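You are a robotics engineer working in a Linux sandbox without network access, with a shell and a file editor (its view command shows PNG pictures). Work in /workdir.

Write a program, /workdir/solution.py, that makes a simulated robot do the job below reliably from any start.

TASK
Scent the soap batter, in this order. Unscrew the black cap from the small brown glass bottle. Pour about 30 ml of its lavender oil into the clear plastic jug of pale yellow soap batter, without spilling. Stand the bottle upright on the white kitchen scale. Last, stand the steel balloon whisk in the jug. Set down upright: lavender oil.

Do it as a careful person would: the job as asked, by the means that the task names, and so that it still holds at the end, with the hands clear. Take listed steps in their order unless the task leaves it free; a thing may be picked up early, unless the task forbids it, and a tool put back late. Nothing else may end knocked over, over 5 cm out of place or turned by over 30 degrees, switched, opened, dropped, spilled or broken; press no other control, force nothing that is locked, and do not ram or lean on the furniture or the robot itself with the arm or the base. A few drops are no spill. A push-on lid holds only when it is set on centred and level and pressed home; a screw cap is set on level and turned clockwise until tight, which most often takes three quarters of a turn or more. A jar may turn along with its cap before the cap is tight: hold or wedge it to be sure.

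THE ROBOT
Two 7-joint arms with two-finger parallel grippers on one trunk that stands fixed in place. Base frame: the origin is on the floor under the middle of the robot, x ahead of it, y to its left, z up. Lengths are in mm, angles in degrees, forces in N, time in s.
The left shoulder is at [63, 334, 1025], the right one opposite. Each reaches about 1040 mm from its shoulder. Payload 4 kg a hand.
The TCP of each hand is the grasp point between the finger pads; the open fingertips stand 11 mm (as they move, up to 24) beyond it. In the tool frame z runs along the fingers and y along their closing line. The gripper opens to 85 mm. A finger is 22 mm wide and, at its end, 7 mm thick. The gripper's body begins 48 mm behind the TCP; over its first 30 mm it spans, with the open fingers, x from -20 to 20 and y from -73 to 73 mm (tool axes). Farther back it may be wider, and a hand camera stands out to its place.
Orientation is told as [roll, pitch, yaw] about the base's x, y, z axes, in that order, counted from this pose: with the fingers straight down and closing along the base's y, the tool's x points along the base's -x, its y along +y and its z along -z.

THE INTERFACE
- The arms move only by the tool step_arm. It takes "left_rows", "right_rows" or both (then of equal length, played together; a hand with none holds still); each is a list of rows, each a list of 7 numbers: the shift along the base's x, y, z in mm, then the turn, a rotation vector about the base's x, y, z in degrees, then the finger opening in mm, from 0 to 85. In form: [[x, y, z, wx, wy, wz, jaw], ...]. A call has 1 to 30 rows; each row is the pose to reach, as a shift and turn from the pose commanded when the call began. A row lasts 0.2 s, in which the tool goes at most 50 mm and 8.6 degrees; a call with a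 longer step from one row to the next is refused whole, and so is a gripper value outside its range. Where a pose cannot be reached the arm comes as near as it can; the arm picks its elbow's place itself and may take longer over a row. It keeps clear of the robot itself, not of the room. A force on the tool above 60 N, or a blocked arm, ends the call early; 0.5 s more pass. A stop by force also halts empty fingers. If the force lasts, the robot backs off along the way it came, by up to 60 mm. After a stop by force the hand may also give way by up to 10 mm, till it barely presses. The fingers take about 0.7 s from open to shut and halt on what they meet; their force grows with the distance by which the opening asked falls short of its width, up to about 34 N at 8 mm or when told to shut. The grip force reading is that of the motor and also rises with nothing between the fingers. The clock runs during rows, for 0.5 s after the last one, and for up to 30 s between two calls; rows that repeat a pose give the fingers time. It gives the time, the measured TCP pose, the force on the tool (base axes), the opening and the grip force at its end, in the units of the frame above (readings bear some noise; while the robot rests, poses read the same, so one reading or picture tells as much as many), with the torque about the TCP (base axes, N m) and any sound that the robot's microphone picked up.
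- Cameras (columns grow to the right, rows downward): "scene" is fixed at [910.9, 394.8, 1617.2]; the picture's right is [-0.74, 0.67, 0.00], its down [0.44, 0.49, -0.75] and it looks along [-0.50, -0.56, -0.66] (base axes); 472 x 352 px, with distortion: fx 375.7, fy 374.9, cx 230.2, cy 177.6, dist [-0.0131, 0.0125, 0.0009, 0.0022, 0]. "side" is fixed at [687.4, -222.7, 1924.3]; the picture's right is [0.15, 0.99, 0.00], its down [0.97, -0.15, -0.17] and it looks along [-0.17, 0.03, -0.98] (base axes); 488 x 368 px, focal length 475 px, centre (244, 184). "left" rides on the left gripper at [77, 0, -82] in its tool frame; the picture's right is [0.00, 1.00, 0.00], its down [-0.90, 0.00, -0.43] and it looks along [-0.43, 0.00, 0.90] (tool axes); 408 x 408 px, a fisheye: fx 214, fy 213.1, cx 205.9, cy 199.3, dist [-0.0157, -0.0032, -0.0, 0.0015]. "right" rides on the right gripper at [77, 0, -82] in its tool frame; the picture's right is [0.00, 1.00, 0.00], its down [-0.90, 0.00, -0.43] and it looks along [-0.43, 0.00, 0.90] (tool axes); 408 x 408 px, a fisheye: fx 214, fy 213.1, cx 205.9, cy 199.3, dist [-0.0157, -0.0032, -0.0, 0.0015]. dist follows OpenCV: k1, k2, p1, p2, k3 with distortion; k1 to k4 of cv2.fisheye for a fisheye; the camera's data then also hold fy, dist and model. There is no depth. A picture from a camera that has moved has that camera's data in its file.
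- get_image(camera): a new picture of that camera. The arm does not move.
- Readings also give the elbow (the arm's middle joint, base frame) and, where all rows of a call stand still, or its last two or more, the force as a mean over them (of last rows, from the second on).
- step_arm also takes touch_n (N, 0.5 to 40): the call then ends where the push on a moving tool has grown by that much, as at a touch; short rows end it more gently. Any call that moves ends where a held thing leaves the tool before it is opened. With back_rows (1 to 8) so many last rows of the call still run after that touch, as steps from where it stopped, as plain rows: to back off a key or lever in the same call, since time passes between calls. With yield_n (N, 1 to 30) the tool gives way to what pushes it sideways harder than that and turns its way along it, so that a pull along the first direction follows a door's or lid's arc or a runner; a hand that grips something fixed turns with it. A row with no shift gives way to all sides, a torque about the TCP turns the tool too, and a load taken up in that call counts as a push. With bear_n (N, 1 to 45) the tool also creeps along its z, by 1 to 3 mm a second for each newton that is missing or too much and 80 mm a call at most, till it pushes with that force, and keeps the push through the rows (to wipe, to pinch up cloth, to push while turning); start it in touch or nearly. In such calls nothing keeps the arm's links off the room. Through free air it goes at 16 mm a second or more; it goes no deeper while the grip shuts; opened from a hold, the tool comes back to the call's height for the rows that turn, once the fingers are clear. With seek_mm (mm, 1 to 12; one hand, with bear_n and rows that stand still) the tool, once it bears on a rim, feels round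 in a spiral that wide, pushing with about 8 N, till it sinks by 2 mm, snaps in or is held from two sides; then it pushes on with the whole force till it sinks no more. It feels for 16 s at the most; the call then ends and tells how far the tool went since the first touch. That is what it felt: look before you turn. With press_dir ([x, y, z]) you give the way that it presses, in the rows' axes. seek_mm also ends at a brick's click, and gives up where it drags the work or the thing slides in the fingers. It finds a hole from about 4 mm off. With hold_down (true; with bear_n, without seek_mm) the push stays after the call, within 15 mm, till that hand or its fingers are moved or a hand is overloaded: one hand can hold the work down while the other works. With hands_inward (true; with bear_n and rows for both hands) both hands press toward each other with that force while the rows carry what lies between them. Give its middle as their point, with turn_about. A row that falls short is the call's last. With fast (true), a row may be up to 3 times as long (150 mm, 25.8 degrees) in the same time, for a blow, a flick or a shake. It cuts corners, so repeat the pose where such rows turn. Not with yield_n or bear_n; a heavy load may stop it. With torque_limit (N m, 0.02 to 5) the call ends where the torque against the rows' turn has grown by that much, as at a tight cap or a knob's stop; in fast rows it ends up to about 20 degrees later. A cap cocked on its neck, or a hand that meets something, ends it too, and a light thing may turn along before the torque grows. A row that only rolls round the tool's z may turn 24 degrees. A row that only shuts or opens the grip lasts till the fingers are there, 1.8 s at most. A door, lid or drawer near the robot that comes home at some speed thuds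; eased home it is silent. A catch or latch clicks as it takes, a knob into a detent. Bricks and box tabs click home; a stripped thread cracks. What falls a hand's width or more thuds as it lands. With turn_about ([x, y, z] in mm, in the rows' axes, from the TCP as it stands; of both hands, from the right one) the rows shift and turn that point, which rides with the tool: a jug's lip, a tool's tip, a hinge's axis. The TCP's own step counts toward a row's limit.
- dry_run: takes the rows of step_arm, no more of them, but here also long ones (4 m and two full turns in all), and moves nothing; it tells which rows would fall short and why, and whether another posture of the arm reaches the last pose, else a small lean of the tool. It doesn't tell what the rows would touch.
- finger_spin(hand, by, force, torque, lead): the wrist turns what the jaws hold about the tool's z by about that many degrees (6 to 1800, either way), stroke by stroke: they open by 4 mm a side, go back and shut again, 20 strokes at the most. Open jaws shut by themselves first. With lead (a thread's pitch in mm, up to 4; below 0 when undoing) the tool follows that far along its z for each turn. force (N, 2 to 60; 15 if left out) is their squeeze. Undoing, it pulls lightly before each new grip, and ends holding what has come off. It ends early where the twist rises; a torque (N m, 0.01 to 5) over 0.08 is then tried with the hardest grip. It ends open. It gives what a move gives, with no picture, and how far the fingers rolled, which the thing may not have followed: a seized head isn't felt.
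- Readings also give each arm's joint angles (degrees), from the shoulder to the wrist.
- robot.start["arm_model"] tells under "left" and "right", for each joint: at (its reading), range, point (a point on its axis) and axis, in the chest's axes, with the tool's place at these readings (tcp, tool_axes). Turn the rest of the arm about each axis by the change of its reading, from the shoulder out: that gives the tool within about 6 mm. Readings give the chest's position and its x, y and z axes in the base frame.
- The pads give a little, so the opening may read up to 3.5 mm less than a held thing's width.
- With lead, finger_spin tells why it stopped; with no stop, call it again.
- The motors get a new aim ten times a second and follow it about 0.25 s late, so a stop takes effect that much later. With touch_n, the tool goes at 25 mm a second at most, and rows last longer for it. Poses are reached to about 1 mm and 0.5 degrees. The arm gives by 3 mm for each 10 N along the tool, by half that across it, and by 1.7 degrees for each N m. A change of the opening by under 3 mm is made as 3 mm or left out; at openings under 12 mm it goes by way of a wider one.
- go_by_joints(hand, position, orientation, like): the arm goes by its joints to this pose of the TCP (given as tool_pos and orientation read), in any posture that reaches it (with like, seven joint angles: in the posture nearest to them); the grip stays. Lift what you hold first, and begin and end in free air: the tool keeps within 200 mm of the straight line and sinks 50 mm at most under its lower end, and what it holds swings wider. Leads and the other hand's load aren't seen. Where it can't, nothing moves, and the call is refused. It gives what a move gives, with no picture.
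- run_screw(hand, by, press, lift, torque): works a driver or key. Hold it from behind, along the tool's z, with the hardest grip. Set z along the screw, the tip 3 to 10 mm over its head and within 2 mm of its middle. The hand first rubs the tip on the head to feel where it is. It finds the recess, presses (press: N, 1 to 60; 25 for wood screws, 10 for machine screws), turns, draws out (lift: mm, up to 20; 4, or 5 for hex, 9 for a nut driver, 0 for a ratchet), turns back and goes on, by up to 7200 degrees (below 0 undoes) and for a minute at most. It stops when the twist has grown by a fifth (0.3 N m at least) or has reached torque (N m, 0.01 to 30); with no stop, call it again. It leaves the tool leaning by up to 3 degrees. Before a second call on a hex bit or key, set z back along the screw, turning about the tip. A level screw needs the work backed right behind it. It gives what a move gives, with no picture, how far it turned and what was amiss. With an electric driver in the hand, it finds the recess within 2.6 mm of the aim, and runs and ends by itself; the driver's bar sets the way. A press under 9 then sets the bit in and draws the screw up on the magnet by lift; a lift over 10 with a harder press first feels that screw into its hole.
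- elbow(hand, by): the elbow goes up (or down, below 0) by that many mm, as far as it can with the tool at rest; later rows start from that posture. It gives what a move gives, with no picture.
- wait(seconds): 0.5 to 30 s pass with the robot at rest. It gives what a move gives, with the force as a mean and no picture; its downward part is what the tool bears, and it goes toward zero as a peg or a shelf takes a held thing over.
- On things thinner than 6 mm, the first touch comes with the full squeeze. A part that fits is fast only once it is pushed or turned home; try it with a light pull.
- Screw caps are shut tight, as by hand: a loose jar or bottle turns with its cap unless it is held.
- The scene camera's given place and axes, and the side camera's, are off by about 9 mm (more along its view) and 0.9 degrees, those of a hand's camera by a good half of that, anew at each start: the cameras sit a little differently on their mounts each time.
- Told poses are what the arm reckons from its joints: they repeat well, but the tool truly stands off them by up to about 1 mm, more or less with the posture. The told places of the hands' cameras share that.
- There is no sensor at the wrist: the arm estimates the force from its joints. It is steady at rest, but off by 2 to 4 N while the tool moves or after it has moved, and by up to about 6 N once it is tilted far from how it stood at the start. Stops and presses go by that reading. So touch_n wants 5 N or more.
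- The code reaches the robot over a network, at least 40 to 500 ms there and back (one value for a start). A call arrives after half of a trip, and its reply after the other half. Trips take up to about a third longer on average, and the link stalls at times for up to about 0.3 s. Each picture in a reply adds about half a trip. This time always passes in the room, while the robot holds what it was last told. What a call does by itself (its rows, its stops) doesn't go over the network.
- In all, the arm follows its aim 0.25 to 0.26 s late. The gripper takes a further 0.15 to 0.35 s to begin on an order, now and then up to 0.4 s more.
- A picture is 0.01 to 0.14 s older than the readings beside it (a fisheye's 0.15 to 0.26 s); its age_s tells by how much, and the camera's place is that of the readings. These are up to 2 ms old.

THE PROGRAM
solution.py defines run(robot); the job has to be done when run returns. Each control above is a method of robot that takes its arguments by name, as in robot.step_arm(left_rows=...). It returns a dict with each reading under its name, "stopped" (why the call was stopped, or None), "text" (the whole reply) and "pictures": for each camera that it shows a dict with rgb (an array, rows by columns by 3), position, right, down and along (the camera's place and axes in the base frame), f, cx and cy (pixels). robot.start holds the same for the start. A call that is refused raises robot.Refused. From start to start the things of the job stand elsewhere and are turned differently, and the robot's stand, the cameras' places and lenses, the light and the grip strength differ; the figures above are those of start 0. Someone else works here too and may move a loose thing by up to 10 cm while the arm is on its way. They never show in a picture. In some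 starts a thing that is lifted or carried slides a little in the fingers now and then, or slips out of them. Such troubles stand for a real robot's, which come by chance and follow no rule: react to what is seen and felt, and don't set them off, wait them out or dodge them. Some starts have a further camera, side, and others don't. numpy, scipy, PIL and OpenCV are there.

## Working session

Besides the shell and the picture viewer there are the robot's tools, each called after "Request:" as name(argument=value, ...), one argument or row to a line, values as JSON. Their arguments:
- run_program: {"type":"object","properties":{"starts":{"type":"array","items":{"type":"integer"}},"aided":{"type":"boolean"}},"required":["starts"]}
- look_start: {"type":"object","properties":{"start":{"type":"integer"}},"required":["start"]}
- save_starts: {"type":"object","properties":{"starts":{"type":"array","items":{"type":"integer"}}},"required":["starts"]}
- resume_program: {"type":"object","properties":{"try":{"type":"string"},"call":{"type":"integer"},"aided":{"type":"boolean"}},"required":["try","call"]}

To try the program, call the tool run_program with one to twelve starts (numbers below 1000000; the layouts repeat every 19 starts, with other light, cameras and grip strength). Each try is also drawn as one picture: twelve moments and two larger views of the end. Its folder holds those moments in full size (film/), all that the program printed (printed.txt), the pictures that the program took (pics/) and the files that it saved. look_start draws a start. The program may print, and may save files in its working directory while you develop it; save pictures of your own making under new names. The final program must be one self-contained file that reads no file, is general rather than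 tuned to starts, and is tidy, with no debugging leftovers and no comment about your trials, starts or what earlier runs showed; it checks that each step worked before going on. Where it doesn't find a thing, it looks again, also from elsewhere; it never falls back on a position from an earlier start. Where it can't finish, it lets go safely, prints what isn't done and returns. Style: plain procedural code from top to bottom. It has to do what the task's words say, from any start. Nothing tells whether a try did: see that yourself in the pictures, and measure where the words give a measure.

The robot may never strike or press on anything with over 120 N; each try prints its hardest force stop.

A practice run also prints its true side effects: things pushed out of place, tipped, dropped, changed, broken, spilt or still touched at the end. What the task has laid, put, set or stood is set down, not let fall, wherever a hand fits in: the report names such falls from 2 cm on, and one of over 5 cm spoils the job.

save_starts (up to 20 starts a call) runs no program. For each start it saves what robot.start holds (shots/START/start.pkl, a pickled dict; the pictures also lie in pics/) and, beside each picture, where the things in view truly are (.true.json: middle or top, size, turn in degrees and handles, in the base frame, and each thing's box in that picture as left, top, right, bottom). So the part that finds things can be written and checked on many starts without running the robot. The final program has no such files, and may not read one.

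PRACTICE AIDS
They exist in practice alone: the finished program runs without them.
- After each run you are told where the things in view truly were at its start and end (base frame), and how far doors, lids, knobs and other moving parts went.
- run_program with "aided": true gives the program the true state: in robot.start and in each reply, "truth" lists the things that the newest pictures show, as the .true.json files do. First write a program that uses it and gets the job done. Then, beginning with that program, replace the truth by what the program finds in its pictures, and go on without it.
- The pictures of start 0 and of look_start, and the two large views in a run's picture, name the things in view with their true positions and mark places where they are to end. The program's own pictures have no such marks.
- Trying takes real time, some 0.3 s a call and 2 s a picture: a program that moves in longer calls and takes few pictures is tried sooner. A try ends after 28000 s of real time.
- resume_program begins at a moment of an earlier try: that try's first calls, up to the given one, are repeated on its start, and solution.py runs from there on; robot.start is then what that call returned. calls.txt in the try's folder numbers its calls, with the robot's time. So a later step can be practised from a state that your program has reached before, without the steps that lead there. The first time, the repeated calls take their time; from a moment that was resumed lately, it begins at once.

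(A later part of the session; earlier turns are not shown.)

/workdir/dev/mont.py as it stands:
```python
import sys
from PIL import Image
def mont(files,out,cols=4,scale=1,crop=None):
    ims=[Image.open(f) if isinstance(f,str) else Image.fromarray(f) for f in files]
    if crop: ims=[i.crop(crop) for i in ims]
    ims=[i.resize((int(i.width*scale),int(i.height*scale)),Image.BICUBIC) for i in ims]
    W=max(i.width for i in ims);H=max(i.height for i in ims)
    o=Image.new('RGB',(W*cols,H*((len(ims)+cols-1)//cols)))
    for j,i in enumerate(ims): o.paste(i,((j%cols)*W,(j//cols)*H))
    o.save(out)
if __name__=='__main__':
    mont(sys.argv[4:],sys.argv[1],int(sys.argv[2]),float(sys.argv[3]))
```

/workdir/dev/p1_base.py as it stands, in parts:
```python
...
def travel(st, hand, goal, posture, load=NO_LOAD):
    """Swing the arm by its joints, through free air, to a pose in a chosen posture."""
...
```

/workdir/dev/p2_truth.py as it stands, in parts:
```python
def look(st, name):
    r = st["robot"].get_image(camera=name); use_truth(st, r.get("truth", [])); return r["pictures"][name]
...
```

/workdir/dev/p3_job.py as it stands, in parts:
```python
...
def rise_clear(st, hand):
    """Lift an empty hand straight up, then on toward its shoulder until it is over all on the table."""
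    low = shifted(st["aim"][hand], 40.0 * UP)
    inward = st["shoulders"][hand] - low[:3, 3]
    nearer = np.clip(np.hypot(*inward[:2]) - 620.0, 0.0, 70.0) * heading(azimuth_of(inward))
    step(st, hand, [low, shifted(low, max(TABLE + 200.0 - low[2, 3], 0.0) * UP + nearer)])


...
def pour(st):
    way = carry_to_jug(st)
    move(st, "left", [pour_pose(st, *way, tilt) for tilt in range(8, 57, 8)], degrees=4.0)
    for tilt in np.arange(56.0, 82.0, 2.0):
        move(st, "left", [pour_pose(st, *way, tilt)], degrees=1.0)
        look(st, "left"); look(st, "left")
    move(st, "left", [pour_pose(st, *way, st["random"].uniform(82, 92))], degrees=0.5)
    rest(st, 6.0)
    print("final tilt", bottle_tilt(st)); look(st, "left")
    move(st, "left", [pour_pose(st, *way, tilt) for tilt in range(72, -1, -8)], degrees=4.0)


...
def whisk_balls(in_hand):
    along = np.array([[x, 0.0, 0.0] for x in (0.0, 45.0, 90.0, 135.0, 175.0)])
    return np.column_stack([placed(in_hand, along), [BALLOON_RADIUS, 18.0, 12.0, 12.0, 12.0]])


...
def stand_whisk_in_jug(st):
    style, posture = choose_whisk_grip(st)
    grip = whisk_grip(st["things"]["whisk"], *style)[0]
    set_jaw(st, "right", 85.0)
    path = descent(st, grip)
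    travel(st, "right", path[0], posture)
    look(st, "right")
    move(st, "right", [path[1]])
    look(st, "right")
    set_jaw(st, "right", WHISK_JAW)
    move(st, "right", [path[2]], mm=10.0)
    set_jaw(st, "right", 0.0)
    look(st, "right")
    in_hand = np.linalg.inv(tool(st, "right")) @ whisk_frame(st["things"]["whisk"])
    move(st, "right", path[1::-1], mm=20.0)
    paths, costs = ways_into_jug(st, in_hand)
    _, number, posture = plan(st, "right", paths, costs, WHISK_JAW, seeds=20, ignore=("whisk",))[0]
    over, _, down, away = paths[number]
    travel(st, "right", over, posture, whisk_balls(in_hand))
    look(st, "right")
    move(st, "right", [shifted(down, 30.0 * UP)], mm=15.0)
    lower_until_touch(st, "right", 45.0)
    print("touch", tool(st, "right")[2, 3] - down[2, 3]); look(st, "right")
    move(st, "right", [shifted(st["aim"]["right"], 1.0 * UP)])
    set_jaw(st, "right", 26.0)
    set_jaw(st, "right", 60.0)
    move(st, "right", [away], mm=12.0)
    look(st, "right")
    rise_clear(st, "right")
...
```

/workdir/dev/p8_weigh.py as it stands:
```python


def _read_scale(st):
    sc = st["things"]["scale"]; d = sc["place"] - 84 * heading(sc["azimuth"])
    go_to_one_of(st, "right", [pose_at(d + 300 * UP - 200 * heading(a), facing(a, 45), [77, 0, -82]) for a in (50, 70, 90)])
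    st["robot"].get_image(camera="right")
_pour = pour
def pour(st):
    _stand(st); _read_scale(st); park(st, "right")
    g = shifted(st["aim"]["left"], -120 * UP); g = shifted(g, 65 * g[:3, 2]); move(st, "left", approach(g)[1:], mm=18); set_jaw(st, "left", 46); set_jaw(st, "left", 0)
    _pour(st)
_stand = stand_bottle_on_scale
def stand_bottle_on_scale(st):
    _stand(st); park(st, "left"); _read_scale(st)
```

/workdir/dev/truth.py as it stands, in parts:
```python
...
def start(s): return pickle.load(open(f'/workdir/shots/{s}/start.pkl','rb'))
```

```bash
cd /workdir && cat > dev/v1.py <<'E'
import pickle,sys
sys.path.insert(0,'/workdir/dev')
from mont import mont
from cam0 import *
ims=[]
for r in ('011_start1','011_start5'):
    P=pickle.load(open(f'runs/{r}/pics.pkl','rb'))
    for i,p in enumerate(P):
        print(r,i,p['cam'],p['tag'],p['state']['time'])
        if '_read_scale' in p['tag']: ims.append(p['rgb'])
mont(ims,'dev/a.png',2,1.6)
E
python dev/v1.py | head -70
```

```text
011_start1 0 scene survey/look 21.4
011_start1 1 right survey/look 21.4
011_start1 2 left survey/look 21.4
011_start1 3 side survey/look 21.4
011_start1 4 left survey/find/look 28.1
011_start1 5 right survey/find/look 34.7
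011_start1 6 left grip_bottle/look 50.6
011_start1 7 left grip_bottle/look 53.1
011_start1 8 left grip_bottle/look 54.8
011_start1 9 left unscrew_cap/look 59.3
011_start1 10 right find/look 134.6
011_start1 11 left pour/stand_bottle_on_scale/look 142.9
011_start1 12 left pour/stand_bottle_on_scale/look 145.3
011_start1 13 left pour/stand_bottle_on_scale/look 154.1
011_start1 14 right pour/_read_scale 160.8
011_start1 15 left pour/pour/look 186.9
011_start1 16 left pour/pour/look 186.9
011_start1 17 left pour/pour/look 188.8
011_start1 18 left pour/pour/look 188.8
011_start1 19 left pour/pour/look 190.5
011_start1 20 left pour/pour/look 190.5
011_start1 21 left pour/pour/look 192.4
011_start1 22 left pour/pour/look 192.4
011_start1 23 left pour/pour/look 194.4
011_start1 24 left pour/pour/look 194.4
011_start1 25 left pour/pour/look 196.1
011_start1 26 left pour/pour/look 196.1
011_start1 27 left pour/pour/look 198.0
011_start1 28 left pour/pour/look 198.0
011_start1 29 left pour/pour/look 199.9
011_start1 30 left pour/pour/look 199.9
011_start1 31 left pour/pour/look 201.6
011_start1 32 left pour/pour/look 201.6
011_start1 33 left pour/pour/look 203.4
011_start1 34 left pour/pour/look 203.4
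011_start1 35 left pour/pour/look 205.1
011_start1 36 left pour/pour/look 205.1
011_start1 37 left pour/pour/look 207.0
011_start1 38 left pour/pour/look 207.0
011_start1 39 left pour/pour/look 208.7
011_start1 40 left pour/pour/look 208.7
011_start1 41 left pour/pour/look 217.7
011_start1 42 left stand_bottle_on_scale/stand_bottle_on_scale/look 231.7
011_start1 43 left stand_bottle_on_scale/stand_bottle_on_scale/look 234.1
011_start1 44 left stand_bottle_on_scale/stand_bottle_on_scale/look 242.8
011_start1 45 right stand_bottle_on_scale/_read_scale 260.4
011_start1 46 right find/look 264.9
011_start1 47 right stand_whisk_in_jug/look 271.2
011_start1 48 right stand_whisk_in_jug/look 273.4
011_start1 49 right stand_whisk_in_jug/look 278.2
011_start1 50 right stand_whisk_in_jug/look 295.3
011_start1 51 right stand_whisk_in_jug/look 302.0
011_start1 52 right stand_whisk_in_jug/look 308.3
011_start5 0 scene survey/look 20.8
011_start5 1 right survey/look 20.8
011_start5 2 left survey/look 20.8
011_start5 3 side survey/look 20.8
011_start5 4 left survey/find/look 27.9
011_start5 5 right survey/find/look 36.8
011_start5 6 left grip_bottle/look 58.2
011_start5 7 left grip_bottle/look 60.7
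011_start5 8 left grip_bottle/look 62.5
011_start5 9 left unscrew_cap/look 67.2
011_start5 10 right find/look 142.2
011_start5 11 left pour/stand_bottle_on_scale/look 150.9
011_start5 12 left pour/stand_bottle_on_scale/look 153.3
011_start5 13 left pour/stand_bottle_on_scale/look 161.6
011_start5 14 right pour/_read_scale 168.1
011_start5 15 left pour/pour/look 195.3
011_start5 16 left pour/pour/look 195.3
```

View /workdir/dev/a.png

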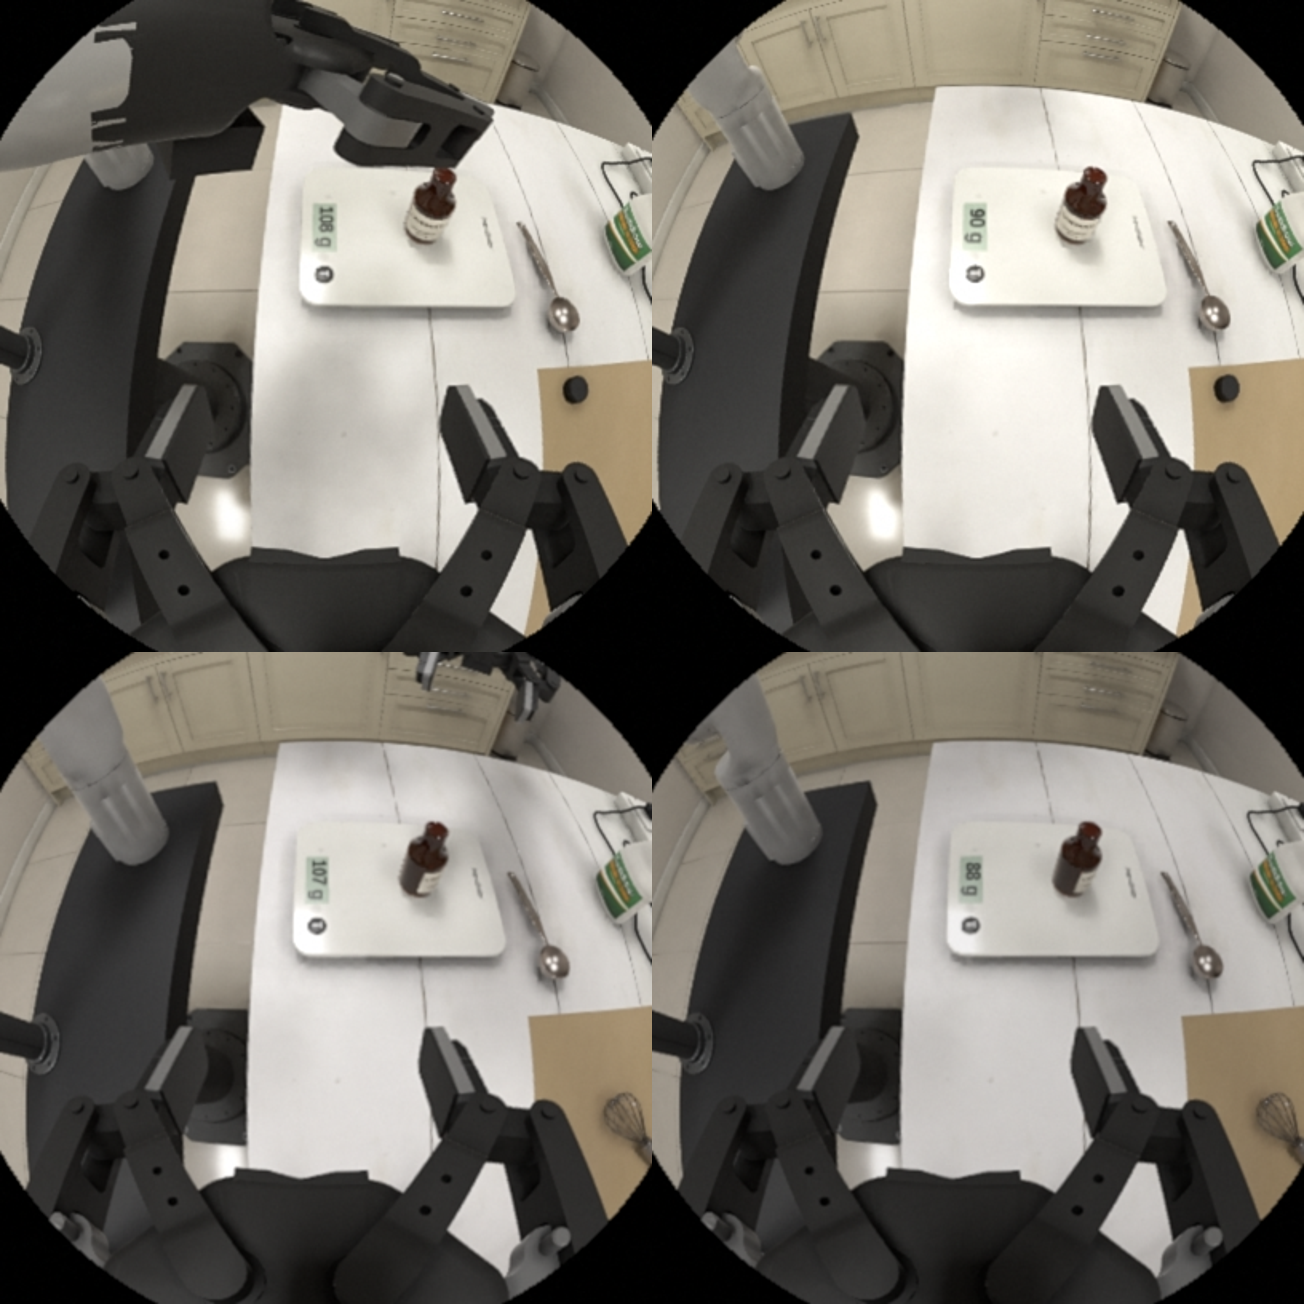

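```bash
cd /workdir && cat > dev/v1.py <<'E'
import pickle,sys
sys.path.insert(0,'/workdir/dev')
from mont import mont
from cam0 import *
P=pickle.load(open(f'runs/011_start1/pics.pkl','rb'))
mont([P[i]['rgb'] for i in (0,1,2,3,4,5,6,7,8,9,10,11)],'dev/a.png',4,1)
mont([P[i]['rgb'] for i in (15,31,37,41,44,46,47,48,49,50,51,52)],'dev/b.png',4,1.15)
E
python dev/v1.py | head -70
```

```text
(no output)
```

View /workdir/dev/a.png

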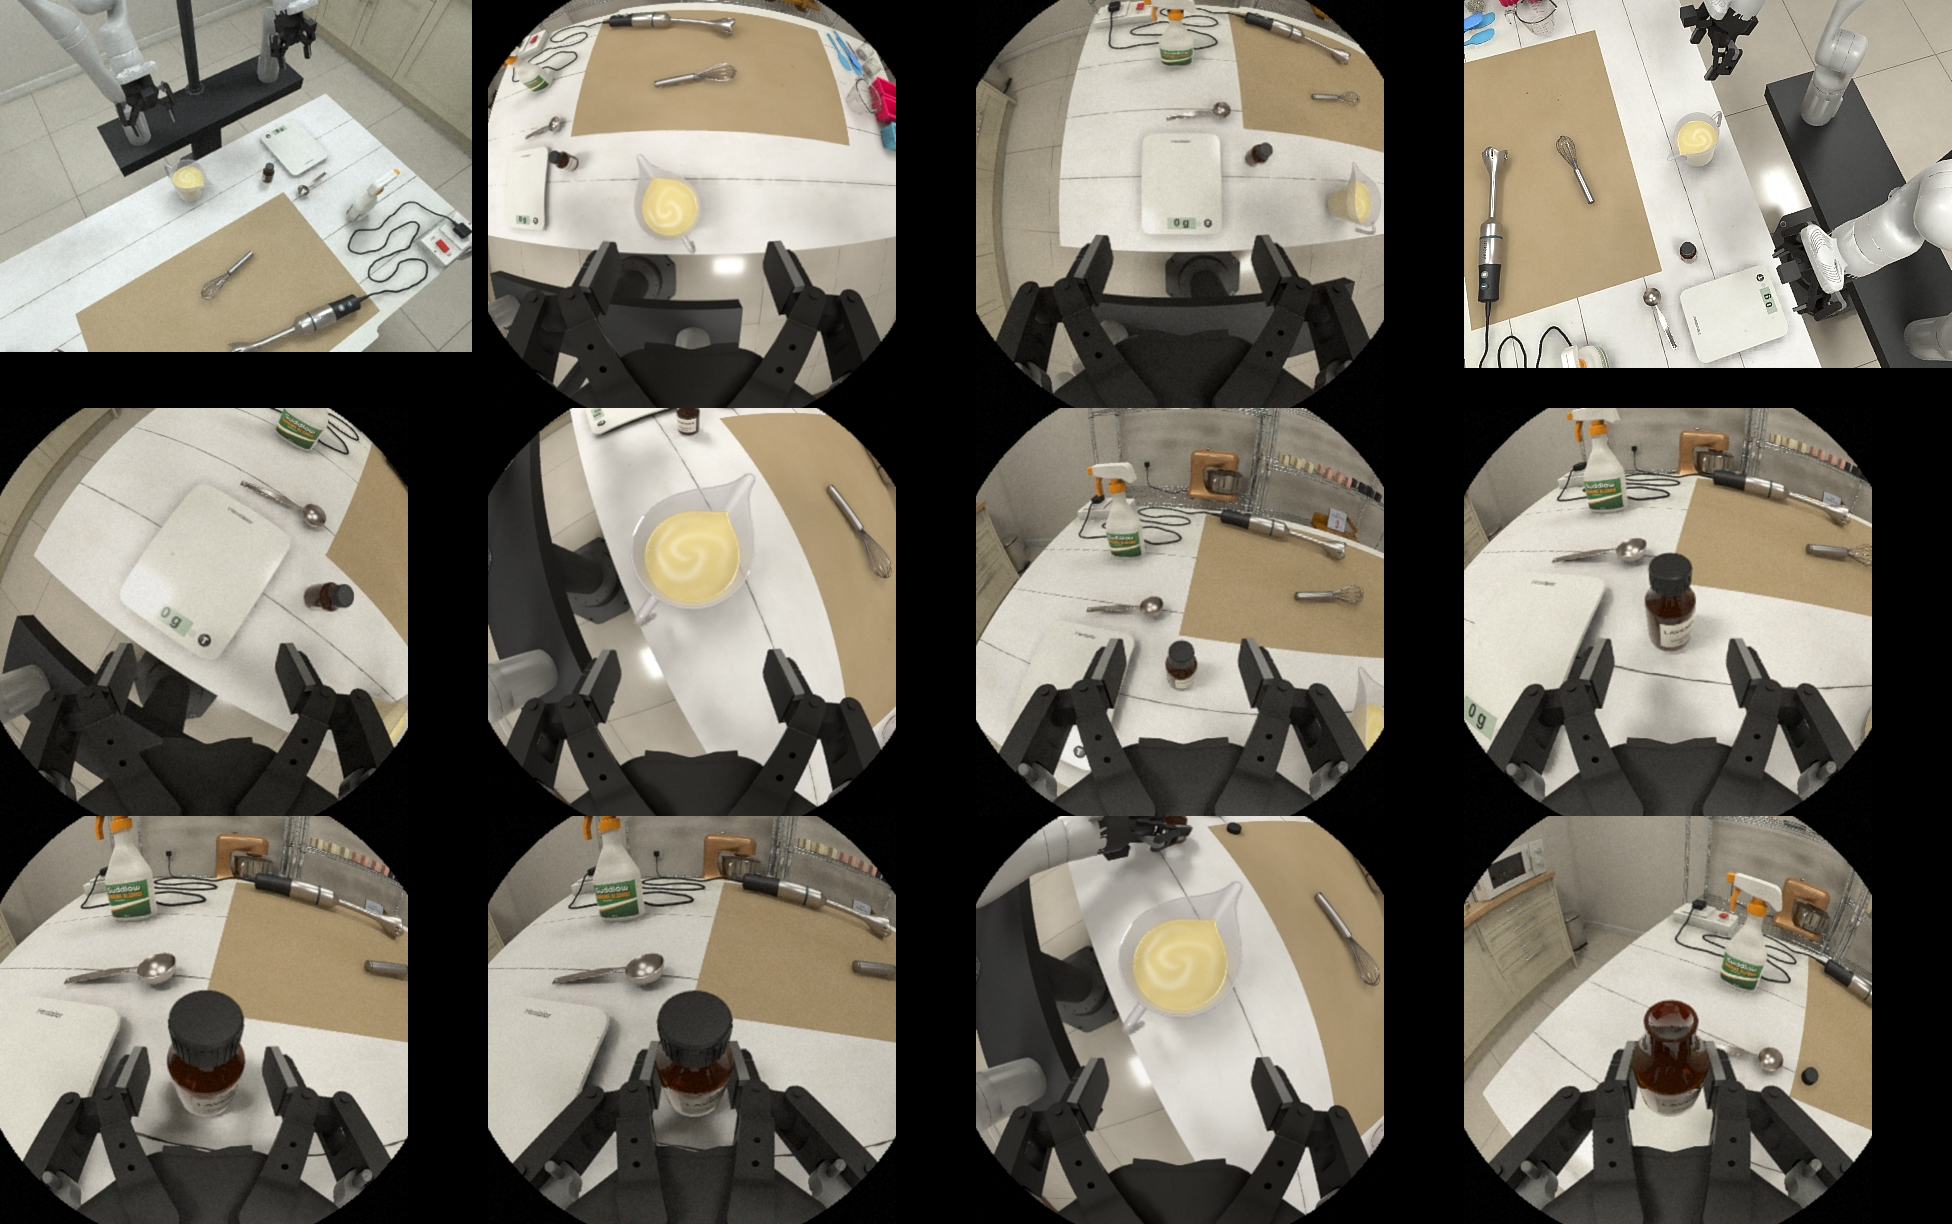

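View /workdir/dev/b.png

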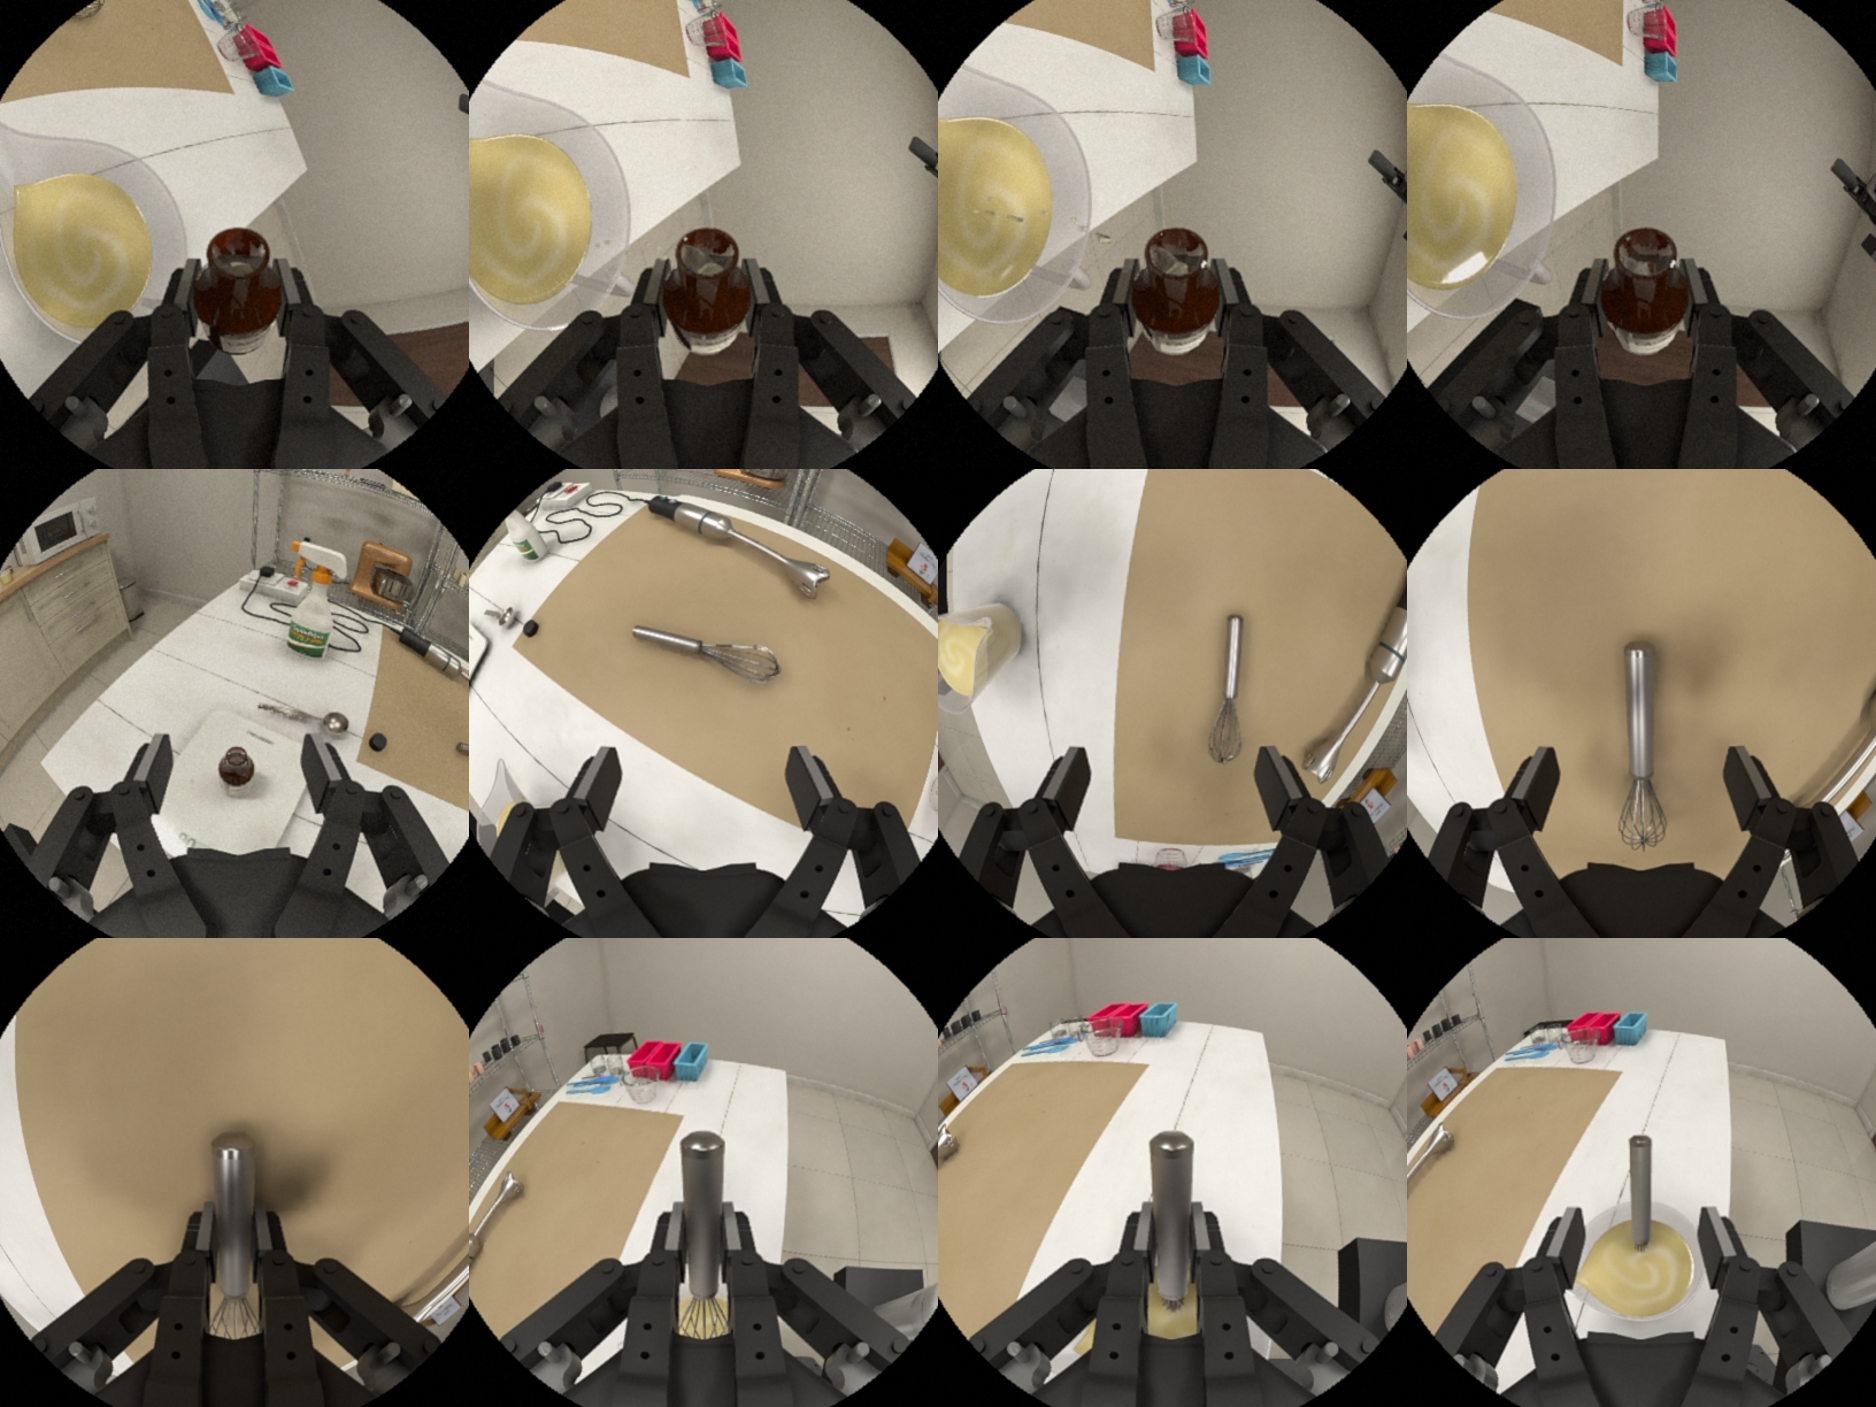

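```bash
cd /workdir && python - <<'E'
s=open('dev/p3_job.py').read()
s=s.replace('''st["random"].uniform(82, 92)''','''84 + (st["robot"].start["left_tool_pos"][0] * 10 % 9)''')
s=s.replace('''    travel(st, "right", over, posture, whisk_balls(in_hand))
    look(st, "right")
''','''    travel(st, "right", over, posture, whisk_balls(in_hand))
    look(st, "right"); look(st, "scene"); look(st, "left")
''')
s=s.replace('''    look(st, "right")
    rise_clear(st, "right")
''','''    look(st, "right")
    rise_clear(st, "right")
    look(st, "right")
''')
open('dev/p3_job.py','w').write(s)
E
cat dev/p1_base.py dev/p2_truth.py dev/p3_job.py dev/p8_weigh.py dev/p9_log.py > solution.py; python -c "import solution"
```

```text
(no output)
```

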